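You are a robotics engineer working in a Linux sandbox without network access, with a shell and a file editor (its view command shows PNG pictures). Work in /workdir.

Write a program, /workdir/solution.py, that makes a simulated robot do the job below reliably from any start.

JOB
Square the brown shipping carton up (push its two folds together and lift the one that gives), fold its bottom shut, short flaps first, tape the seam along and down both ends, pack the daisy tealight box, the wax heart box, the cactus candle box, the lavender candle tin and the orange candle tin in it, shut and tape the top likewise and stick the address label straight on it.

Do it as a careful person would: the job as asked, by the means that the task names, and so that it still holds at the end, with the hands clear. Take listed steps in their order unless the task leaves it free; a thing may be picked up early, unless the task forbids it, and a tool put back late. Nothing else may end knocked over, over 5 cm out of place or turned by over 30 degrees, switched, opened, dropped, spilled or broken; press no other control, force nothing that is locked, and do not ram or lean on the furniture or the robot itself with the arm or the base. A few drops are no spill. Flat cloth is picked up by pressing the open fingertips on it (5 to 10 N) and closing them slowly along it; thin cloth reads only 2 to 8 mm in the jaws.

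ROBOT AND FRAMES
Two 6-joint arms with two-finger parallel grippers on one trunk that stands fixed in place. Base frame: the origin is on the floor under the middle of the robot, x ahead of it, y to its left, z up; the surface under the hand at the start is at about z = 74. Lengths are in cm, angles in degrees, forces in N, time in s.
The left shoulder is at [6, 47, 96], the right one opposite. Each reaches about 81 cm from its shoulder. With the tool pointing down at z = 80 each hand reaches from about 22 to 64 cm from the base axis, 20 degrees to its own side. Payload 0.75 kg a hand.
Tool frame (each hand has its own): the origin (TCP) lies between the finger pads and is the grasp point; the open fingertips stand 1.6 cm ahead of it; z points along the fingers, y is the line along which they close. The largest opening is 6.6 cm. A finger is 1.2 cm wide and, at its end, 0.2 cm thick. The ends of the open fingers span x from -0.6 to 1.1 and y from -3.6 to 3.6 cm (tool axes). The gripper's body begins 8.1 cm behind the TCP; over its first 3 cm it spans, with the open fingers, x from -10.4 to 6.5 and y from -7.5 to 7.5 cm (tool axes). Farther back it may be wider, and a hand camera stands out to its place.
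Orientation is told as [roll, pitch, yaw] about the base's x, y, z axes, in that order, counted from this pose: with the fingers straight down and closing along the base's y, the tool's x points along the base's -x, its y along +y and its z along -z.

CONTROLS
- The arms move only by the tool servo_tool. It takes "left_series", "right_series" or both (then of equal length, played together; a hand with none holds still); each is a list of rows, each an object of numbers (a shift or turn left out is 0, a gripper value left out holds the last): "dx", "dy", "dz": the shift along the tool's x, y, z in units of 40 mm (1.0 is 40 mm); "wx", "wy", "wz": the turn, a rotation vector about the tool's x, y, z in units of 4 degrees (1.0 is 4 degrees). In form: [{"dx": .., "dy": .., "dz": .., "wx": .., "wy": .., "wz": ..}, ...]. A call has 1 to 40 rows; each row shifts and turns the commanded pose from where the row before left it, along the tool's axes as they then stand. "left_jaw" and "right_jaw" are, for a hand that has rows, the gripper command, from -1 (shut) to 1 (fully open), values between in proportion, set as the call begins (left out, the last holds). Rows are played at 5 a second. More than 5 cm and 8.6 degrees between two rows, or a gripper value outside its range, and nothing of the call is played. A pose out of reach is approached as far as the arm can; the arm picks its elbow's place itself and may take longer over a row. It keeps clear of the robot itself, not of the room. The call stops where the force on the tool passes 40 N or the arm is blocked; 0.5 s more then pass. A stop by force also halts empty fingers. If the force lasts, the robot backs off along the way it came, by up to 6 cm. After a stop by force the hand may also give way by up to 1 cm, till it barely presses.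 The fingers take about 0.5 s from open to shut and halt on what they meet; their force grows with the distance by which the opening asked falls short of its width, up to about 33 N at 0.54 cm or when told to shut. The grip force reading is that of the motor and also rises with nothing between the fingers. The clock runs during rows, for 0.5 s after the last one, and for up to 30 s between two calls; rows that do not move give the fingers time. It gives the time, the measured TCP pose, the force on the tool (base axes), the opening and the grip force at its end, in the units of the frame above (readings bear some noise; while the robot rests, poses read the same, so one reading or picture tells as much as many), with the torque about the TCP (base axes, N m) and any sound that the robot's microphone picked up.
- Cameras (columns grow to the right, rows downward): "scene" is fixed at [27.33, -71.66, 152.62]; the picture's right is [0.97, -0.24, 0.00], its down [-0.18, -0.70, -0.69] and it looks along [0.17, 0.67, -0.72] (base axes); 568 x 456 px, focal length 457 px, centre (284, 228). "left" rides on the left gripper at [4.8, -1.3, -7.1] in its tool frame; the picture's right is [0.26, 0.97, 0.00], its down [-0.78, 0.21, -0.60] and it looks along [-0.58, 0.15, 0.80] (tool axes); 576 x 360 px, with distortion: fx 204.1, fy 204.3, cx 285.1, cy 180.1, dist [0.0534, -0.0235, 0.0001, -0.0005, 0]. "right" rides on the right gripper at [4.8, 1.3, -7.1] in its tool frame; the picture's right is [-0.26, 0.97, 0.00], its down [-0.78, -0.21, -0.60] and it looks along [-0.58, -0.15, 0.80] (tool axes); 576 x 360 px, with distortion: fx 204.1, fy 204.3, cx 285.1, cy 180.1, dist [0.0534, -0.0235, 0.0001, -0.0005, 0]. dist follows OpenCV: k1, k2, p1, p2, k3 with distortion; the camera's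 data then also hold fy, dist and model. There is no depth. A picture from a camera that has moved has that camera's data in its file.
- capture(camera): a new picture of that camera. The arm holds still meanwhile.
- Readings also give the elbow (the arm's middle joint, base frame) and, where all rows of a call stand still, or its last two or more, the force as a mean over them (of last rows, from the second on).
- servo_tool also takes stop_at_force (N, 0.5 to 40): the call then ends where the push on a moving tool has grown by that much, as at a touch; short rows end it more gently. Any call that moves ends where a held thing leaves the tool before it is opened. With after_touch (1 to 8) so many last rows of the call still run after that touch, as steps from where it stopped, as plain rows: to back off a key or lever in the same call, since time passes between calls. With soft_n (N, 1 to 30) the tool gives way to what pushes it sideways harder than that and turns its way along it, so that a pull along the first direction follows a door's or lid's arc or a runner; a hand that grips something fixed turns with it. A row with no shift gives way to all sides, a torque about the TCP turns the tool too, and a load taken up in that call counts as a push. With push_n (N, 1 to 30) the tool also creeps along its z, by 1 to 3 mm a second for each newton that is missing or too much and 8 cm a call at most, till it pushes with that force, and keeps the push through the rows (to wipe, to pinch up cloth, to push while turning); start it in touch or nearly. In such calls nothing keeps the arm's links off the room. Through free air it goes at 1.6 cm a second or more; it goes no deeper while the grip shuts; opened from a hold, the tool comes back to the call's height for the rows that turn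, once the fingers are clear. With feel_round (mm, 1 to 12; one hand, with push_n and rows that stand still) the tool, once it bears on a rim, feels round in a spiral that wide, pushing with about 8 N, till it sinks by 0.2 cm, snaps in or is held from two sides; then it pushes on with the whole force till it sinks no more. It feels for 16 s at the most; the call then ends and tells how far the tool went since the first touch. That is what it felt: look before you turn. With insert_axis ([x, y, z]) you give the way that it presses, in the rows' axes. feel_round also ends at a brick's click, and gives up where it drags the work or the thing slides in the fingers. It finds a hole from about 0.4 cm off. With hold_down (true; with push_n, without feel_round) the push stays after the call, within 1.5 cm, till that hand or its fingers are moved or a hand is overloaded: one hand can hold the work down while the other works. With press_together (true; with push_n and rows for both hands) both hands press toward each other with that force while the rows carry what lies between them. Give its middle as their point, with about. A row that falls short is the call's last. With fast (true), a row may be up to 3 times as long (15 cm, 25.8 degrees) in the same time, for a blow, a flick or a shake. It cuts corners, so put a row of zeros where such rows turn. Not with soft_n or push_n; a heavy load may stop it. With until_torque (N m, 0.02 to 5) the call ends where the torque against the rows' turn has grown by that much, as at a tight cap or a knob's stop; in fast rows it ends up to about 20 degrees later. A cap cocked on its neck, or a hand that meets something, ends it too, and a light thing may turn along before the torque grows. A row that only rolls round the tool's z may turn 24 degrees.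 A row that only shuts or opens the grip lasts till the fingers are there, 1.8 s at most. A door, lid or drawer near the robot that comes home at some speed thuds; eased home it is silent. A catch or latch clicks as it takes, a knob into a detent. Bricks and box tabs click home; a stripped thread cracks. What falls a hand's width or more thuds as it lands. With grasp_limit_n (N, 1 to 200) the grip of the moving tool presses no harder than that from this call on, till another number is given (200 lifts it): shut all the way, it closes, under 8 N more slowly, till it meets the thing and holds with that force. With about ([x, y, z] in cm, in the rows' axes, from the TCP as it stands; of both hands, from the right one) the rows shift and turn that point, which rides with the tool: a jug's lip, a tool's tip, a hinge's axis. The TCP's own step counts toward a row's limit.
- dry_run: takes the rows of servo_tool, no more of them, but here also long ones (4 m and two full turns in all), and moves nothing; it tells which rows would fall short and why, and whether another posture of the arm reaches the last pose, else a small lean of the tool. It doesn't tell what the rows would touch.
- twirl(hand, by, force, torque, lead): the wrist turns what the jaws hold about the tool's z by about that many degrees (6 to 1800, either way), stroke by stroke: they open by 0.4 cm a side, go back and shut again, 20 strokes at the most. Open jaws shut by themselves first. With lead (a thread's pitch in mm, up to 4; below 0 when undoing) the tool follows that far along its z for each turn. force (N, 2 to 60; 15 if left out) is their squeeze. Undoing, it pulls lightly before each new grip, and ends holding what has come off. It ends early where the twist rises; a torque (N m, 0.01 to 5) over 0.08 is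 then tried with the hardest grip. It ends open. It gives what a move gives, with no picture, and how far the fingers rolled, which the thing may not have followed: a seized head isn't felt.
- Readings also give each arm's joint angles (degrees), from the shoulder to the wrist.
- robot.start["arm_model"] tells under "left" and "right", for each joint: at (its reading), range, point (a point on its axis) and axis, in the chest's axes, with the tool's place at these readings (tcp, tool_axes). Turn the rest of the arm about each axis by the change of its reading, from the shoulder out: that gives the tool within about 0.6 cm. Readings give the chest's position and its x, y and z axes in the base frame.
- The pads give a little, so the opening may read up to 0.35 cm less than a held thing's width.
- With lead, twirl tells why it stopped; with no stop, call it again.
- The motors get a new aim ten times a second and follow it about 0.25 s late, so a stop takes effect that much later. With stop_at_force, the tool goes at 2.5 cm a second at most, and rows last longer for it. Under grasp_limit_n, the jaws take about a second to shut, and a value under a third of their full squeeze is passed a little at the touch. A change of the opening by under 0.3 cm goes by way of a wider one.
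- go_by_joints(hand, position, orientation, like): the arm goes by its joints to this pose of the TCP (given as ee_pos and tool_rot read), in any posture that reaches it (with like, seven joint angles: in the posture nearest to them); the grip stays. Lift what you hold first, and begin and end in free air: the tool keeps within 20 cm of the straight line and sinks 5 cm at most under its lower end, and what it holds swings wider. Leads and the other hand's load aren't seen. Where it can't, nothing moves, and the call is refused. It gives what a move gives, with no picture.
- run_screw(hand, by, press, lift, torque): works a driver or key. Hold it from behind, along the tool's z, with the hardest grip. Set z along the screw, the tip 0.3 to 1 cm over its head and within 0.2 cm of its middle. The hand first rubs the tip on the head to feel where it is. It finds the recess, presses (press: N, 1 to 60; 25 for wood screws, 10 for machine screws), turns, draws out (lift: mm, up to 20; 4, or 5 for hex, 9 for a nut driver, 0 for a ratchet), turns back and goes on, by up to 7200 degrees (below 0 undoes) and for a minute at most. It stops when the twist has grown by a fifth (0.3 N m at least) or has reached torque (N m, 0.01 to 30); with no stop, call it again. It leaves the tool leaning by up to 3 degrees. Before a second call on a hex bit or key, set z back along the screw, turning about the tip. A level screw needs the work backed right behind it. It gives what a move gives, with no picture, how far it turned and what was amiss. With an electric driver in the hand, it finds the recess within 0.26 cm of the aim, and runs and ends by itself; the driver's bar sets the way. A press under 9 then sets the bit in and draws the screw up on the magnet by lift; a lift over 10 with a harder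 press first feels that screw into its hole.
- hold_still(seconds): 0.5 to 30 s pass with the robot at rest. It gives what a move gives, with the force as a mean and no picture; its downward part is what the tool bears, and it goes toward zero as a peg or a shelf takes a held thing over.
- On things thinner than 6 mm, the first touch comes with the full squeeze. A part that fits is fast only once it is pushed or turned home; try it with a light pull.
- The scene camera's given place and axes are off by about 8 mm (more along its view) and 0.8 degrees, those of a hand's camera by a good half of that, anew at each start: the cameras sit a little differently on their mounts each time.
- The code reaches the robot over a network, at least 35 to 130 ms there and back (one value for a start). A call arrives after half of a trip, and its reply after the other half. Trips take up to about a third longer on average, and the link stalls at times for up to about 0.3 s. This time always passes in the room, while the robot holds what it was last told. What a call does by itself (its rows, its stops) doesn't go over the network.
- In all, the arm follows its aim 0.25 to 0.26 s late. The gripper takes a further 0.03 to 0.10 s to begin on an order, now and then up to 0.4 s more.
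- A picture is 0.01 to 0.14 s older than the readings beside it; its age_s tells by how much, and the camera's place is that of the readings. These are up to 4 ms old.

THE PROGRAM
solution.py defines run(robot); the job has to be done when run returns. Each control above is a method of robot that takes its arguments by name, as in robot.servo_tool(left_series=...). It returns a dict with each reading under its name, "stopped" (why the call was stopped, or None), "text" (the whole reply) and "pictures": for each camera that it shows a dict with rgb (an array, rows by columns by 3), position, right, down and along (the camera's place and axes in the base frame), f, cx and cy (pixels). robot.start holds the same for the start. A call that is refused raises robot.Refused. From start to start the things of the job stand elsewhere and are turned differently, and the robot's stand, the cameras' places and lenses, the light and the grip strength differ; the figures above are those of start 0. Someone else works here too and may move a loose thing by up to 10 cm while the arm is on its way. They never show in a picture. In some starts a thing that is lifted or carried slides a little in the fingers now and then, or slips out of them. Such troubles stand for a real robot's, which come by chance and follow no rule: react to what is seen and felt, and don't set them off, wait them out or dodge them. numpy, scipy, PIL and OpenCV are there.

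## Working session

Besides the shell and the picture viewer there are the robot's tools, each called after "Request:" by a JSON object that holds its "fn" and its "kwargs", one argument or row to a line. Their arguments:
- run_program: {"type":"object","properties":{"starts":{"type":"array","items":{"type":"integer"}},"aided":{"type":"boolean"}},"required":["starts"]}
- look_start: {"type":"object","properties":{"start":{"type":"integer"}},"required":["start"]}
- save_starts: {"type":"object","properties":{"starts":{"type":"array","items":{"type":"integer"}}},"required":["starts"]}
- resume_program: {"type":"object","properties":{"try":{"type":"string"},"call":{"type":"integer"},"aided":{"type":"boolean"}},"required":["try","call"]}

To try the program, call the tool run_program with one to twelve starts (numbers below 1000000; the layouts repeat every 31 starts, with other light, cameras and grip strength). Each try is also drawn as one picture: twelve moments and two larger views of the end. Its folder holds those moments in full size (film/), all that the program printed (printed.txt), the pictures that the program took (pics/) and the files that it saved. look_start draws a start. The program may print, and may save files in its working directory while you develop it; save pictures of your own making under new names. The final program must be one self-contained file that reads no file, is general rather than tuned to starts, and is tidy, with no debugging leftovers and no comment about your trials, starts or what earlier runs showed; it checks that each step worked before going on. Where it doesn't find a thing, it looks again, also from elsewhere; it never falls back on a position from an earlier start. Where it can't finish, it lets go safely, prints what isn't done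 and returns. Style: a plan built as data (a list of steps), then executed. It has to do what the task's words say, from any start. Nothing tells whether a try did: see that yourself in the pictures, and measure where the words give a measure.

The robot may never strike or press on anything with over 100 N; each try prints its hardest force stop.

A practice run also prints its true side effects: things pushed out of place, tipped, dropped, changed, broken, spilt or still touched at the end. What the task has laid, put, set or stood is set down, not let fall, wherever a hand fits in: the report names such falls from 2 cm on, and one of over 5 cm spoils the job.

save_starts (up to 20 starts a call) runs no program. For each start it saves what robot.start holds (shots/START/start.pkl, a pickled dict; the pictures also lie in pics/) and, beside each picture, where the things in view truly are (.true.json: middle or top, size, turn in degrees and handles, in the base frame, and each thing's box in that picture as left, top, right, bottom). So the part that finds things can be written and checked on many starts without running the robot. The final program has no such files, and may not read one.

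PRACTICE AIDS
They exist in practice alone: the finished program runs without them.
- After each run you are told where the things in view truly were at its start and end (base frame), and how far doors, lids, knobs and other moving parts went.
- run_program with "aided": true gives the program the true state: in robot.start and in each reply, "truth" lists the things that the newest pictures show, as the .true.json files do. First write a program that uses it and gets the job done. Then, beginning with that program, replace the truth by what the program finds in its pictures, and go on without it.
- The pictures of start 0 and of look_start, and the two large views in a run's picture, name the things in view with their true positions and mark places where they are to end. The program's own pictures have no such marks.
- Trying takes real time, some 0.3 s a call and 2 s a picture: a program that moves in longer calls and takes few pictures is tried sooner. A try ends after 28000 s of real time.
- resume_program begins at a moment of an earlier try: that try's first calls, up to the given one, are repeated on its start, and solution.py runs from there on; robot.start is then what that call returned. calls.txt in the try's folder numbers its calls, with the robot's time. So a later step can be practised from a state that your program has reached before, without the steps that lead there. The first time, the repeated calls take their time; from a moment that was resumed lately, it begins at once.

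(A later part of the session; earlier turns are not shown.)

```bash
cd /workdir && dev/b TRIES=3 && wc -l solution.py src/*.py
```

```text
  2516 solution.py
   152 src/a_geometry.py
   132 src/b_arm.py
   275 src/c_motion.py
   189 src/d_things.py
   266 src/e_vision.py
   204 src/f_job.py
   430 src/g_carton.py
   268 src/h_tape.py
   355 src/i_goods.py
   147 src/j_plan.py
  4934 total
```

Request:
{"fn": "run_program", "kwargs": {
  "starts": [109,111,112,113,114,115,117,118],
  "aided": true
}}

```text
start 109: the program ran to its end; ended at 1271 s after 626 calls; force stops 0; side effects: none; picture: runs/095_start109/film.png
truly, at the start (base frame, cm): brown shipping carton middle [43.1, -10.6, 74.2], turned -102.0 degrees; daisy tealight box middle [43.9, 22.5, 75.2], turned -90.0 degrees; brown shipping carton inside top [38.8, -9.7, 82.8], turned -102.0 degrees; wax heart box middle [33.4, 26.7, 75.3], turned 156.0 degrees; cactus candle box middle [30.9, 10.1, 76.0], turned 18.0 degrees; lavender candle tin middle [41.1, 10.5, 75.9], turned -111.0 degrees; orange candle tin middle [56.0, 25.2, 75.9], turned -103.0 degrees; address label middle [59.6, 12.0, 81.5], turned -98.0 degrees; brown shipping carton front bottom flap middle [34.0, -8.6, 74.2], turned to 0.0 degrees (shut 90.0, open 0.0); brown shipping carton left bottom flap middle [35.1, -5.3, 74.9], turned to 0.0 degrees (shut 90.0, open 0.0); brown shipping carton back bottom flap middle [30.4, -25.3, 75.2], turned to 0.0 degrees (shut 90.0, open 0.0); brown shipping carton left wall middle [43.9, -7.1, 74.9], turned to 2.0 degrees (shut 90.0, open 0.0); brown shipping carton back wall middle [39.6, -27.2, 75.2], turned to 178.0 degrees (shut 90.0, open 0.0); brown shipping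 carton left top flap middle [52.7, -9.0, 74.9], turned to 0.0 degrees (shut 90.0, open 0.0); brown shipping carton front top flap middle [52.3, -12.5, 74.2], turned to 0.0 degrees (shut 90.0, open 0.0); brown shipping carton back top flap middle [48.8, -29.1, 75.2], turned to 0.0 degrees (shut 90.0, open 0.0)
truly, at the end (base frame, cm): brown shipping carton middle [46.9, -10.5, 79.2], turned -48.0 degrees; address label middle [36.2, -17.6, 84.5], turned -139.0 degrees; brown shipping carton right top flap middle [45.7, -22.2, 83.9], turned to 90.0 degrees (shut 90.0, open 0.0); brown shipping carton back top flap middle [37.2, -19.3, 84.3], turned to 90.3 degrees (shut 90.0, open 0.0); red tape gun middle [52.6, -52.8, 76.9], turned 14.0 degrees; brown shipping carton back wall middle [34.0, -22.1, 79.2], turned to 90.2 degrees (shut 90.0, open 0.0); brown shipping carton right wall middle [48.6, -25.4, 79.2], turned to 89.8 degrees (shut 90.0, open 0.0); brown shipping carton front top flap middle [43.7, -13.4, 84.3], turned to 90.2 degrees (shut 90.0, open 0.0); brown shipping carton left wall middle [32.3, -7.3, 79.2], turned to 89.8 degrees (shut 90.0, open 0.0); brown shipping carton left top flap middle [35.2, -10.5, 83.9], turned to 90.0 degrees (shut 90.0, open 0.0)
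truly, parts that move: brown shipping carton front bottom flap turns from 90 (shut) to 0 (open) degrees: 0 at the start, 0 to 90.3 on the way, 90 at the end; brown shipping carton left bottom flap turns from 90 (shut) to 0 (open) degrees: 0 at the start, 0 to 146.6 on the way, 89.7 at the end; brown shipping carton back bottom flap turns from 90 (shut) to 0 (open) degrees: 0 at the start, 0 to 90.3 on the way, 90 at the end; brown shipping carton left wall turns from 90 (shut) to 0 (open) degrees: 2 at the start, 2 to 135 on the way, 89.8 at the end; brown shipping carton back wall turns from 90 (shut) to 0 (open) degrees: 178 at the start, 45 to 178 on the way, 90.2 at the end; brown shipping carton left top flap turns from 90 (shut) to 0 (open) degrees: 0 at the start, 0 to 141.4 on the way, 90 at the end; brown shipping carton front top flap turns from 90 (shut) to 0 (open) degrees: 0 at the start, -89 to 90.3 on the way, 90.2 at the end; brown shipping carton back top flap turns from 90 (shut) to 0 (open) degrees: 0 at the start, -91.2 to 90.3 on the way, 90.3 at the end

start 111: the program ran to its end; ended at 1642 s after 822 calls; force stops 0; side effects: none; picture: runs/095_start111/film.png
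truly, at the start (base frame, cm): brown shipping carton middle [39.7, -12.4, 74.2], turned -82.0 degrees; daisy tealight box middle [39.8, 20.1, 75.2], turned -25.0 degrees; brown shipping carton inside top [35.3, -13.1, 82.8], turned -82.0 degrees; wax heart box middle [28.7, 15.2, 75.3], turned -85.0 degrees; cactus candle box middle [30.0, 6.1, 76.0], turned -100.0 degrees; lavender candle tin middle [43.9, 6.1, 75.9], turned 92.0 degrees; orange candle tin middle [54.2, 25.0, 75.9], turned -9.0 degrees; address label middle [53.0, 10.6, 81.5], turned -80.0 degrees; brown shipping carton left bottom flap middle [30.3, -10.3, 74.9], turned to 0.0 degrees (shut 90.0, open 0.0); brown shipping carton front bottom flap middle [30.5, -13.8, 74.2], turned to 0.0 degrees (shut 90.0, open 0.0); brown shipping carton left wall middle [39.2, -9.0, 74.9], turned to 2.0 degrees (shut 90.0, open 0.0); label feeder middle [55.6, 11.0, 77.7], turned -80.0 degrees; brown shipping carton left top flap middle [48.1, -7.7, 74.9], turned to 0.0 degrees (shut 90.0, open 0.0); brown shipping carton back bottom flap middle [33.0, -30.6, 75.2], turned to 0.0 degrees (shut 90.0, open 0.0); brown shipping carton front top flap middle [49.0, -11.1, 74.2], turned to 0.0 degrees (shut 90.0, open 0.0); brown shipping carton back wall middle [42.2, -29.3, 75.2], turned to 178.0 degrees (shut 90.0, open 0.0)
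truly, at the end (base frame, cm): brown shipping carton middle [46.8, -10.7, 79.2], turned -49.0 degrees; address label middle [36.0, -17.6, 84.5], turned -139.0 degrees; brown shipping carton back top flap middle [37.0, -19.4, 84.3], turned to 90.2 degrees (shut 90.0, open 0.0); brown shipping carton left top flap middle [35.1, -10.5, 83.9], turned to 90.0 degrees (shut 90.0, open 0.0); brown shipping carton back wall middle [33.8, -22.2, 79.2], turned to 90.3 degrees (shut 90.0, open 0.0); brown shipping carton right top flap middle [45.5, -22.4, 83.9], turned to 90.0 degrees (shut 90.0, open 0.0); brown shipping carton front top flap middle [43.6, -13.5, 84.3], turned to 90.2 degrees (shut 90.0, open 0.0); brown shipping carton left wall middle [32.2, -7.3, 79.2], turned to 89.7 degrees (shut 90.0, open 0.0); brown shipping carton right wall middle [48.3, -25.6, 79.2], turned to 89.7 degrees (shut 90.0, open 0.0)
truly, parts that move: brown shipping carton left bottom flap turns from 90 (shut) to 0 (open) degrees: 0 at the start, -0.1 to 146.8 on the way, 89.7 at the end; brown shipping carton front bottom flap turns from 90 (shut) to 0 (open) degrees: 0 at the start, 0 to 90.6 on the way, 90 at the end; brown shipping carton left wall turns from 90 (shut) to 0 (open) degrees: 2 at the start, 2 to 135 on the way, 89.7 at the end; brown shipping carton left top flap turns from 90 (shut) to 0 (open) degrees: 0 at the start, 0 to 141.6 on the way, 90 at the end; brown shipping carton back bottom flap turns from 90 (shut) to 0 (open) degrees: 0 at the start, 0 to 90.5 on the way, 90 at the end; brown shipping carton front top flap turns from 90 (shut) to 0 (open) degrees: 0 at the start, -85.1 to 90.3 on the way, 90.2 at the end; brown shipping carton back wall turns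 from 90 (shut) to 0 (open) degrees: 178 at the start, 45 to 178 on the way, 90.3 at the end; brown shipping carton right bottom flap turns from 90 (shut) to 0 (open) degrees: -0 at the start, -0 to 155.3 on the way, 89.7 at the end

start 112: the program ran to its end; ended at 1327 s after 665 calls; force stops 0; side effects: none; picture: runs/095_start112/film.png
truly, at the start (base frame, cm): brown shipping carton middle [44.5, -8.2, 74.2], turned -85.0 degrees; daisy tealight box middle [43.9, 28.3, 75.2], turned -94.0 degrees; brown shipping carton inside top [40.1, -8.6, 82.8], turned -85.0 degrees; wax heart box middle [34.9, 22.8, 75.3], turned -31.0 degrees; cactus candle box middle [38.5, 12.0, 76.0], turned 35.0 degrees; lavender candle tin middle [50.1, 14.1, 75.9], turned 69.0 degrees; orange candle tin middle [52.2, 28.8, 75.9], turned -87.0 degrees; address label middle [61.6, 16.9, 81.5], turned -94.0 degrees; brown shipping carton left bottom flap middle [35.3, -5.4, 74.9], turned to 0.0 degrees (shut 90.0, open 0.0); brown shipping carton front bottom flap middle [35.1, -9.0, 74.2], turned to 0.0 degrees (shut 90.0, open 0.0); brown shipping carton left wall middle [44.2, -4.7, 74.9], turned to 2.0 degrees (shut 90.0, open 0.0); brown shipping carton back bottom flap middle [36.5, -25.9, 75.2], turned to 0.0 degrees (shut 90.0, open 0.0); brown shipping carton left top flap middle [53.2, -4.0, 74.9], turned to 0.0 degrees (shut 90.0, open 0.0); brown shipping carton back wall middle [45.9, -25.1, 75.2], turned to 178.0 degrees (shut 90.0, open 0.0); brown shipping carton front top flap middle [53.9, -7.5, 74.2], turned to 0.0 degrees (shut 90.0, open 0.0); brown shipping carton right bottom flap middle [37.2, -29.4, 74.5], turned to -0.0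 degrees (shut 90.0, open 0.0)
truly, at the end (base frame, cm): brown shipping carton middle [47.2, -11.6, 79.2], turned -50.0 degrees; address label middle [36.1, -18.4, 84.5], turned -140.0 degrees; brown shipping carton back top flap middle [37.2, -20.0, 84.3], turned to 90.2 degrees (shut 90.0, open 0.0); brown shipping carton right top flap middle [45.6, -23.2, 83.9], turned to 90.0 degrees (shut 90.0, open 0.0); brown shipping carton back wall middle [33.9, -22.8, 79.2], turned to 90.4 degrees (shut 90.0, open 0.0); brown shipping carton front top flap middle [43.9, -14.3, 84.3], turned to 90.2 degrees (shut 90.0, open 0.0); brown shipping carton left top flap middle [35.5, -11.1, 83.9], turned to 90.0 degrees (shut 90.0, open 0.0); brown shipping carton right wall middle [48.4, -26.5, 79.2], turned to 89.6 degrees (shut 90.0, open 0.0); brown shipping carton left wall middle [32.7, -7.8, 79.2], turned to 89.6 degrees (shut 90.0, open 0.0); red tape gun middle [53.5, -46.2, 76.9], turned -17.0 degrees
truly, parts that move: brown shipping carton left bottom flap turns from 90 (shut) to 0 (open) degrees: 0 at the start, 0 to 151.2 on the way, 89.7 at the end; brown shipping carton front bottom flap turns from 90 (shut) to 0 (open) degrees: 0 at the start, -1.5 to 90.4 on the way, 90 at the end; brown shipping carton left wall turns from 90 (shut) to 0 (open) degrees: 2 at the start, 2 to 135 on the way, 89.6 at the end; brown shipping carton back bottom flap turns from 90 (shut) to 0 (open) degrees: 0 at the start, -1.5 to 90.3 on the way, 90 at the end; brown shipping carton left top flap turns from 90 (shut) to 0 (open) degrees: 0 at the start, 0 to 141.5 on the way, 90 at the end; brown shipping carton back wall turns from 90 (shut) to 0 (open) degrees: 178 at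 the start, 45 to 178 on the way, 90.4 at the end; brown shipping carton front top flap turns from 90 (shut) to 0 (open) degrees: 0 at the start, -83.9 to 90.3 on the way, 90.2 at the end; brown shipping carton right bottom flap turns from 90 (shut) to 0 (open) degrees: -0 at the start, -0 to 152.8 on the way, 89.8 at the end

start 113: the program ran to its end; ended at 1396 s after 691 calls; force stops 0; side effects: none; picture: runs/095_start113/film.png
truly, at the start (base frame, cm): brown shipping carton middle [37.3, -20.1, 74.2], turned -65.0 degrees; daisy tealight box middle [39.7, 14.1, 75.2], turned -81.0 degrees; brown shipping carton inside top [33.2, -22.0, 82.8], turned -65.0 degrees; wax heart box middle [29.7, 13.4, 75.3], turned 89.0 degrees; cactus candle box middle [31.8, 1.4, 76.0], turned 94.0 degrees; lavender candle tin middle [45.3, 2.0, 75.9], turned 132.0 degrees; orange candle tin middle [48.6, 14.5, 75.9], turned -14.0 degrees; address label middle [60.1, 4.8, 81.5], turned -126.0 degrees; brown shipping carton left bottom flap middle [27.6, -20.7, 74.9], turned to 0.0 degrees (shut 90.0, open 0.0); brown shipping carton front bottom flap middle [28.7, -24.0, 74.2], turned to 0.0 degrees (shut 90.0, open 0.0); brown shipping carton left wall middle [35.8, -16.9, 74.9], turned to 2.0 degrees (shut 90.0, open 0.0); brown shipping carton back bottom flap middle [35.9, -39.5, 75.2], turned to 0.0 degrees (shut 90.0, open 0.0); brown shipping carton back wall middle [44.4, -35.5, 75.2], turned to 178.0 degrees (shut 90.0, open 0.0); brown shipping carton left top flap middle [43.9, -13.1, 74.9], turned to 0.0 degrees (shut 90.0, open 0.0); brown shipping carton front top flap middle [45.8, -16.2, 74.2], turned to 0.0 degrees (shut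 90.0, open 0.0); brown shipping carton back top flap middle [52.9, -31.6, 75.2], turned to 0.0 degrees (shut 90.0, open 0.0)
truly, at the end (base frame, cm): brown shipping carton middle [46.0, -11.8, 79.2], turned -49.0 degrees; address label middle [35.7, -18.8, 84.5], turned -140.0 degrees; brown shipping carton back top flap middle [36.1, -20.3, 84.3], turned to 90.3 degrees (shut 90.0, open 0.0); brown shipping carton left top flap middle [34.3, -11.5, 83.9], turned to 90.0 degrees (shut 90.0, open 0.0); brown shipping carton back wall middle [32.8, -23.2, 79.2], turned to 90.1 degrees (shut 90.0, open 0.0); brown shipping carton front top flap middle [42.7, -14.6, 84.3], turned to 90.2 degrees (shut 90.0, open 0.0); brown shipping carton left wall middle [31.5, -8.3, 79.2], turned to 89.9 degrees (shut 90.0, open 0.0); brown shipping carton right top flap middle [44.6, -23.5, 83.9], turned to 90.0 degrees (shut 90.0, open 0.0); brown shipping carton right wall middle [47.4, -26.7, 79.2], turned to 89.9 degrees (shut 90.0, open 0.0)
truly, parts that move: brown shipping carton left bottom flap turns from 90 (shut) to 0 (open) degrees: 0 at the start, 0 to 142.6 on the way, 89.7 at the end; brown shipping carton front bottom flap turns from 90 (shut) to 0 (open) degrees: 0 at the start, 0 to 90.5 on the way, 90 at the end; brown shipping carton left wall turns from 90 (shut) to 0 (open) degrees: 2 at the start, 2 to 135 on the way, 89.9 at the end; brown shipping carton back bottom flap turns from 90 (shut) to 0 (open) degrees: 0 at the start, 0 to 90.5 on the way, 90 at the end; brown shipping carton back wall turns from 90 (shut) to 0 (open) degrees: 178 at the start, 45 to 178 on the way, 90.1 at the end; brown shipping carton left top flap turns from 90 (shut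) to 0 (open) degrees: 0 at the start, 0 to 141.6 on the way, 90 at the end; brown shipping carton front top flap turns from 90 (shut) to 0 (open) degrees: 0 at the start, -84.6 to 90.3 on the way, 90.2 at the end; brown shipping carton back top flap turns from 90 (shut) to 0 (open) degrees: 0 at the start, -87.9 to 90.3 on the way, 90.3 at the end

start 114: the program ran to its end; ended at 1405 s after 691 calls; force stops 0; side effects: none; picture: runs/095_start114/film.png
truly, at the start (base frame, cm): brown shipping carton middle [51.1, -18.5, 74.2], turned -96.0 degrees; daisy tealight box middle [40.4, 10.0, 75.2], turned 85.0 degrees; brown shipping carton inside top [46.7, -18.0, 82.8], turned -96.0 degrees; wax heart box middle [30.9, 9.6, 75.3], turned -54.0 degrees; cactus candle box middle [32.2, -2.2, 76.0], turned -49.0 degrees; lavender candle tin middle [47.1, -1.5, 75.9], turned -106.0 degrees; orange candle tin middle [51.3, 14.8, 75.9], turned 28.0 degrees; address label middle [55.8, 3.0, 81.5], turned -90.0 degrees; brown shipping carton front bottom flap middle [41.8, -17.5, 74.2], turned to 0.0 degrees (shut 90.0, open 0.0); brown shipping carton left bottom flap middle [42.6, -14.1, 74.9], turned to 0.0 degrees (shut 90.0, open 0.0); brown shipping carton back bottom flap middle [40.1, -34.4, 75.2], turned to 0.0 degrees (shut 90.0, open 0.0); brown shipping carton left wall middle [51.5, -15.0, 74.9], turned to 2.0 degrees (shut 90.0, open 0.0); brown shipping carton back wall middle [49.4, -35.4, 75.2], turned to 178.0 degrees (shut 90.0, open 0.0); brown shipping carton left top flap middle [60.4, -15.9, 74.9], turned to 0.0 degrees (shut 90.0, open 0.0); brown shipping carton front top flap middle [60.5, -19.5, 74.2], turned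 to 0.0 degrees (shut 90.0, open 0.0); brown shipping carton back top flap middle [58.7, -36.4, 75.2], turned to 0.0 degrees (shut 90.0, open 0.0)
truly, at the end (base frame, cm): brown shipping carton middle [46.8, -11.5, 79.2], turned -49.0 degrees; address label middle [35.9, -18.4, 84.5], turned -139.0 degrees; brown shipping carton right top flap middle [45.5, -23.1, 83.9], turned to 90.0 degrees (shut 90.0, open 0.0); brown shipping carton back top flap middle [37.0, -20.1, 84.3], turned to 90.3 degrees (shut 90.0, open 0.0); red tape gun middle [45.7, -60.7, 76.9], turned 9.0 degrees; brown shipping carton back wall middle [33.7, -23.0, 79.2], turned to 89.9 degrees (shut 90.0, open 0.0); brown shipping carton right wall middle [48.3, -26.4, 79.2], turned to 90.1 degrees (shut 90.0, open 0.0); brown shipping carton front top flap middle [43.6, -14.4, 84.3], turned to 90.2 degrees (shut 90.0, open 0.0); brown shipping carton left top flap middle [35.1, -11.3, 83.9], turned to 90.0 degrees (shut 90.0, open 0.0)
truly, parts that move: brown shipping carton front bottom flap turns from 90 (shut) to 0 (open) degrees: 0 at the start, -1.4 to 90.3 on the way, 90 at the end; brown shipping carton left bottom flap turns from 90 (shut) to 0 (open) degrees: 0 at the start, 0 to 146.7 on the way, 89.7 at the end; brown shipping carton back bottom flap turns from 90 (shut) to 0 (open) degrees: 0 at the start, -1.5 to 90.3 on the way, 90 at the end; brown shipping carton left wall turns from 90 (shut) to 0 (open) degrees: 2 at the start, 2 to 135 on the way, 90.1 at the end; brown shipping carton back wall turns from 90 (shut) to 0 (open) degrees: 178 at the start, 45 to 178 on the way, 89.9 at the end; brown shipping carton left top flap turns from 90 (shut) to 0 (open) degrees: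 0 at the start, 0 to 141.5 on the way, 90 at the end; brown shipping carton front top flap turns from 90 (shut) to 0 (open) degrees: 0 at the start, -85.5 to 90.3 on the way, 90.2 at the end; brown shipping carton back top flap turns from 90 (shut) to 0 (open) degrees: 0 at the start, -92.4 to 90.3 on the way, 90.3 at the end

start 115: the program ran to its end; ended at 1310 s after 655 calls; force stops 0; side effects: none; picture: runs/095_start115/film.png
truly, at the start (base frame, cm): brown shipping carton middle [42.4, -0.6, 74.2], turned -91.0 degrees; daisy tealight box middle [42.6, 29.7, 75.2], turned -119.0 degrees; brown shipping carton inside top [37.9, -0.5, 82.8], turned -91.0 degrees; wax heart box middle [32.7, 27.5, 75.3], turned 169.0 degrees; cactus candle box middle [35.4, 17.6, 76.0], turned 12.0 degrees; lavender candle tin middle [44.1, 18.1, 75.9], turned 27.0 degrees; orange candle tin middle [60.9, 29.1, 75.9], turned 97.0 degrees; address label middle [57.5, 16.8, 81.5], turned -94.0 degrees; brown shipping carton left bottom flap middle [33.5, 3.1, 74.9], turned to 0.0 degrees (shut 90.0, open 0.0); brown shipping carton front bottom flap middle [33.0, -0.4, 74.2], turned to 0.0 degrees (shut 90.0, open 0.0); brown shipping carton left wall middle [42.5, 2.9, 74.9], turned to 2.0 degrees (shut 90.0, open 0.0); brown shipping carton back bottom flap middle [32.7, -17.4, 75.2], turned to 0.0 degrees (shut 90.0, open 0.0); brown shipping carton back wall middle [42.1, -17.6, 75.2], turned to 178.0 degrees (shut 90.0, open 0.0); brown shipping carton left top flap middle [51.5, 2.8, 74.9], turned to 0.0 degrees (shut 90.0, open 0.0); brown shipping carton front top flap middle [51.8, -0.8, 74.2], turned to 0.0 degrees (shut 90.0,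 open 0.0); brown shipping carton right bottom flap middle [33.0, -20.9, 74.5], turned to -0.0 degrees (shut 90.0, open 0.0)
truly, at the end (base frame, cm): brown shipping carton middle [47.2, -11.2, 79.2], turned -49.0 degrees; address label middle [36.5, -17.9, 84.5], turned -139.0 degrees; brown shipping carton back top flap middle [37.4, -19.8, 84.3], turned to 90.3 degrees (shut 90.0, open 0.0); brown shipping carton right top flap middle [45.8, -22.9, 83.9], turned to 90.0 degrees (shut 90.0, open 0.0); brown shipping carton back wall middle [34.1, -22.6, 79.2], turned to 90.3 degrees (shut 90.0, open 0.0); brown shipping carton left top flap middle [35.6, -10.9, 83.9], turned to 90.0 degrees (shut 90.0, open 0.0); brown shipping carton front top flap middle [44.0, -14.1, 84.3], turned to 90.2 degrees (shut 90.0, open 0.0); brown shipping carton right wall middle [48.6, -26.2, 79.2], turned to 89.7 degrees (shut 90.0, open 0.0); brown shipping carton left wall middle [32.7, -7.7, 79.2], turned to 89.7 degrees (shut 90.0, open 0.0); red tape gun middle [50.5, -41.4, 76.9], turned 22.0 degrees
truly, parts that move: brown shipping carton left bottom flap turns from 90 (shut) to 0 (open) degrees: 0 at the start, 0 to 146.6 on the way, 89.7 at the end; brown shipping carton front bottom flap turns from 90 (shut) to 0 (open) degrees: 0 at the start, -0.8 to 90.4 on the way, 90 at the end; brown shipping carton left wall turns from 90 (shut) to 0 (open) degrees: 2 at the start, 2 to 135 on the way, 89.7 at the end; brown shipping carton back bottom flap turns from 90 (shut) to 0 (open) degrees: 0 at the start, -0.9 to 90.3 on the way, 90 at the end; brown shipping carton back wall turns from 90 (shut) to 0 (open) degrees: 178 at the start, 45 to 178 on the way, 90.3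 at the end; brown shipping carton left top flap turns from 90 (shut) to 0 (open) degrees: 0 at the start, 0 to 141.4 on the way, 90 at the end; brown shipping carton front top flap turns from 90 (shut) to 0 (open) degrees: 0 at the start, -85 to 90.3 on the way, 90.2 at the end; brown shipping carton right bottom flap turns from 90 (shut) to 0 (open) degrees: -0 at the start, -0 to 149 on the way, 89.7 at the end

start 117: the program ran to its end; ended at 1347 s after 643 calls; force stops 0; side effects: none; picture: runs/095_start117/film.png
truly, at the start (base frame, cm): brown shipping carton middle [44.4, -6.2, 74.2], turned -89.0 degrees; daisy tealight box middle [50.2, 31.0, 75.2], turned -7.0 degrees; brown shipping carton inside top [39.9, -6.3, 82.8], turned -89.0 degrees; wax heart box middle [37.9, 27.2, 75.3], turned -48.0 degrees; cactus candle box middle [34.7, 13.4, 76.0], turned 159.0 degrees; lavender candle tin middle [43.2, 12.8, 75.9], turned 151.0 degrees; orange candle tin middle [72.4, 30.1, 75.9], turned -179.0 degrees; address label middle [60.8, 16.5, 81.5], turned -77.0 degrees; brown shipping carton left bottom flap middle [35.3, -2.8, 74.9], turned to 0.0 degrees (shut 90.0, open 0.0); brown shipping carton front bottom flap middle [35.0, -6.3, 74.2], turned to 0.0 degrees (shut 90.0, open 0.0); brown shipping carton left wall middle [44.3, -2.7, 74.9], turned to 2.0 degrees (shut 90.0, open 0.0); label feeder middle [63.4, 17.1, 77.7], turned -77.0 degrees; brown shipping carton back bottom flap middle [35.2, -23.3, 75.2], turned to 0.0 degrees (shut 90.0, open 0.0); brown shipping carton right bottom flap middle [35.6, -26.8, 74.5], turned to -0.0 degrees (shut 90.0, open 0.0); brown shipping carton back wall middle [44.5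, -23.2, 75.2], turned to 178.0 degrees (shut 90.0, open 0.0); brown shipping carton left top flap middle [53.3, -2.6, 74.9], turned to 0.0 degrees (shut 90.0, open 0.0)
truly, at the end (base frame, cm): brown shipping carton middle [46.8, -11.0, 79.2], turned -49.0 degrees; address label middle [36.0, -17.9, 84.5], turned -139.0 degrees; brown shipping carton back top flap middle [37.1, -19.7, 84.3], turned to 90.3 degrees (shut 90.0, open 0.0); brown shipping carton right top flap middle [45.5, -22.7, 83.9], turned to 90.0 degrees (shut 90.0, open 0.0); brown shipping carton left top flap middle [35.2, -10.8, 83.9], turned to 90.0 degrees (shut 90.0, open 0.0); brown shipping carton back wall middle [33.9, -22.5, 79.2], turned to 90.4 degrees (shut 90.0, open 0.0); brown shipping carton front top flap middle [43.6, -13.8, 84.3], turned to 90.2 degrees (shut 90.0, open 0.0); brown shipping carton right wall middle [48.4, -25.9, 79.2], turned to 89.6 degrees (shut 90.0, open 0.0); brown shipping carton left wall middle [32.3, -7.6, 79.2], turned to 89.6 degrees (shut 90.0, open 0.0)
truly, parts that move: brown shipping carton left bottom flap turns from 90 (shut) to 0 (open) degrees: 0 at the start, 0 to 147.6 on the way, 89.7 at the end; brown shipping carton front bottom flap turns from 90 (shut) to 0 (open) degrees: 0 at the start, 0 to 90.5 on the way, 90 at the end; brown shipping carton left wall turns from 90 (shut) to 0 (open) degrees: 2 at the start, 2 to 135 on the way, 89.6 at the end; brown shipping carton back bottom flap turns from 90 (shut) to 0 (open) degrees: 0 at the start, 0 to 90.4 on the way, 90 at the end; brown shipping carton right bottom flap turns from 90 (shut) to 0 (open) degrees: -0 at the start, -0.1 to 154.9 on the way, 89.8 at the end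; brown shipping carton back wall turns from 90 (shut) to 0 (open) degrees: 178 at the start, 45 to 178 on the way, 90.4 at the end; brown shipping carton left top flap turns from 90 (shut) to 0 (open) degrees: 0 at the start, 0 to 141.6 on the way, 90 at the end; brown shipping carton right wall turns from 90 (shut) to 0 (open) degrees: 2 at the start, 2 to 135 on the way, 89.6 at the end

start 118: the program ran to its end; ended at 1282 s after 646 calls; force stops 0; side effects: none; picture: runs/095_start118/film.png
truly, at the start (base frame, cm): brown shipping carton middle [39.3, -13.8, 74.2], turned -90.0 degrees; daisy tealight box middle [44.6, 23.4, 75.2], turned -91.0 degrees; brown shipping carton inside top [34.8, -13.8, 82.8], turned -90.0 degrees; wax heart box middle [36.4, 25.7, 75.3], turned 75.0 degrees; cactus candle box middle [32.4, 14.3, 76.0], turned -109.0 degrees; lavender candle tin middle [43.3, 10.6, 75.9], turned 161.0 degrees; orange candle tin middle [57.3, 26.3, 75.9], turned 52.0 degrees; address label middle [57.0, 12.8, 81.5], turned -96.0 degrees; brown shipping carton left bottom flap middle [30.3, -10.2, 74.9], turned to 0.0 degrees (shut 90.0, open 0.0); brown shipping carton left wall middle [39.3, -10.3, 74.9], turned to 2.0 degrees (shut 90.0, open 0.0); brown shipping carton front bottom flap middle [29.9, -13.8, 74.2], turned to 0.0 degrees (shut 90.0, open 0.0); brown shipping carton left top flap middle [48.3, -10.3, 74.9], turned to 0.0 degrees (shut 90.0, open 0.0); brown shipping carton front top flap middle [48.7, -13.8, 74.2], turned to 0.0 degrees (shut 90.0, open 0.0); brown shipping carton back bottom flap middle [29.9, -30.7, 75.2], turned to 0.0 degrees (shut 90.0, open 0.0); brown shipping carton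 back wall middle [39.3, -30.8, 75.2], turned to 178.0 degrees (shut 90.0, open 0.0); brown shipping carton right bottom flap middle [30.3, -34.3, 74.5], turned to -0.0 degrees (shut 90.0, open 0.0)
truly, at the end (base frame, cm): brown shipping carton middle [47.0, -11.6, 79.2], turned -49.0 degrees; address label middle [36.8, -18.7, 84.5], turned -139.0 degrees; brown shipping carton back top flap middle [37.2, -20.3, 84.3], turned to 90.2 degrees (shut 90.0, open 0.0); brown shipping carton right top flap middle [45.6, -23.3, 83.9], turned to 90.0 degrees (shut 90.0, open 0.0); brown shipping carton back wall middle [34.0, -23.1, 79.2], turned to 90.4 degrees (shut 90.0, open 0.0); brown shipping carton right wall middle [48.5, -26.5, 79.2], turned to 89.6 degrees (shut 90.0, open 0.0); brown shipping carton front top flap middle [43.7, -14.4, 84.3], turned to 90.2 degrees (shut 90.0, open 0.0); brown shipping carton left top flap middle [35.3, -11.4, 83.9], turned to 90.0 degrees (shut 90.0, open 0.0); brown shipping carton left wall middle [32.5, -8.2, 79.2], turned to 89.6 degrees (shut 90.0, open 0.0); red tape gun middle [54.2, -53.9, 76.9], turned -24.0 degrees
truly, parts that move: brown shipping carton left bottom flap turns from 90 (shut) to 0 (open) degrees: 0 at the start, 0 to 150.4 on the way, 89.7 at the end; brown shipping carton left wall turns from 90 (shut) to 0 (open) degrees: 2 at the start, 2 to 135 on the way, 89.6 at the end; brown shipping carton front bottom flap turns from 90 (shut) to 0 (open) degrees: 0 at the start, 0 to 90.4 on the way, 90 at the end; brown shipping carton left top flap turns from 90 (shut) to 0 (open) degrees: 0 at the start, 0 to 141.3 on the way, 90 at the end; brown shipping carton front top flap turns from 90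 (shut) to 0 (open) degrees: 0 at the start, -83.1 to 90.3 on the way, 90.2 at the end; brown shipping carton back bottom flap turns from 90 (shut) to 0 (open) degrees: 0 at the start, 0 to 90.3 on the way, 90 at the end; brown shipping carton back wall turns from 90 (shut) to 0 (open) degrees: 178 at the start, 45 to 178 on the way, 90.4 at the end; brown shipping carton right bottom flap turns from 90 (shut) to 0 (open) degrees: -0 at the start, -0 to 150 on the way, 89.7 at the end
```

```bash
cd /workdir && dev/tr 095
```

```text
#### runs/095_start109
  [528 t=1062.8 step 21:]  TEXT 567 ['heard: rip, snap, rip']
FINISHED
wall 1412 cpu 66
#### runs/095_start111
  [150 t=343.2 step 8:] #175 !!TROUBLE the tape does not take on the end wall tape_seam d=[0.5 -0.5 0] dyaw=0 tilt 90 lW 89 rW 89 B:89,94,54,54 T:?,0,2,?
  [484 t=985.3 step 16:] #507 !!TROUBLE the lavender candle tin has been moved pack/pick_up/confirm d=[0.5 -0.3 -0] dyaw=0 tilt 90 lW 89 B:90,?,90,90 T:0,?,-48,-52
  [655 t=1297.2 step 21:]  TEXT 680 ['heard: snap, rip']
  [655 t=1297.2 step 21:] #683 !!TROUBLE the tape has parted tape_seam/roll d=[0.6 -0.3 -0] dyaw=0 tilt 90 lW 90 rW 90 B:?,?,?,? T:88,88,53,53
FINISHED
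wall 1812 cpu 91
#### runs/095_start112
  [564 t=1125.0 step 21:]  TEXT 604 ['heard: snap, rip, snap, rip']
FINISHED
wall 1437 cpu 66
#### runs/095_start113
  [594 t=1182.9 step 21:]  TEXT 630 ['heard: snap, rip']
  [656 t=1324.0 step 25:]  TEXT 673 ["left hand out of reach, approached as far as the arm can: row 1 (row 1: the arm can't take that pose from this posture; short by 0.0 cm and 3.0 degrees)"]
FINISHED
wall 1528 cpu 73
#### runs/095_start114
  [587 t=1192.3 step 21:]  TEXT 624 ['heard: snap, rip']
FINISHED
wall 1535 cpu 71
#### runs/095_start115
  [556 t=1103.2 step 21:]  TEXT 593 ['heard: snap, rip']
FINISHED
wall 1440 cpu 70
#### runs/095_start117
  [542 t=1137.0 step 21:]  TEXT 583 ['heard: snap, rip, snap, rip']
FINISHED
wall 1464 cpu 66
#### runs/095_start118
  [544 t=1080.7 step 21:]  TEXT 584 ['heard: snap, rip, snap']
FINISHED
wall 1417 cpu 70
```

```bash
cd /workdir && cat dev/ends.py && python3 dev/ends.py 095
```

```text
"""ends.py runprefix... : rectified end walls and top at the top's tape check (1 cm grid ticks)"""
exec(open('/workdir/dev/rr.py').read())
import re
ims=[]
for pre in sys.argv[1:]:
  for d in sorted(glob.glob(f'/workdir/runs/{pre}*')):
    run=os.path.basename(d); m=re.findall(r'mark (\d+) .* next 24',open(d+'/log.txt').read())
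    if not m: continue
    n=int(m[-1]); job=job_at(run,n); R=load(run); P=job.carton.pose; row=[]
    for k,side in((n,-1),(n-1,1)):
        v=view(job,run,k,R); im=cv2.imread(glob.glob(f'{d}/c{k:03d}_?.png')[0]); S=14
        zz,yy=np.mgrid[6.2:-6:-1/S,-6:6:1/S]
        px=v.project(P(np.stack([zz*0+side*END,yy,zz],-1).reshape(-1,3))).reshape(*zz.shape,2).astype('f4')
        o=cv2.remap(im,px[...,0],px[...,1],1); o=np.uint8(np.clip(o*(150/np.median(o[...,2])),0,255))
        for i in range(11): cv2.line(o,(0,S+i*S),(10 if i%5 else 25,S+i*S),(255,255,255))
        row.append(o)
    o=np.hstack(row); cv2.putText(o,run,(100,12),0,.45,(0,255,255)); ims.append(o)
sheet(ims,4)
```

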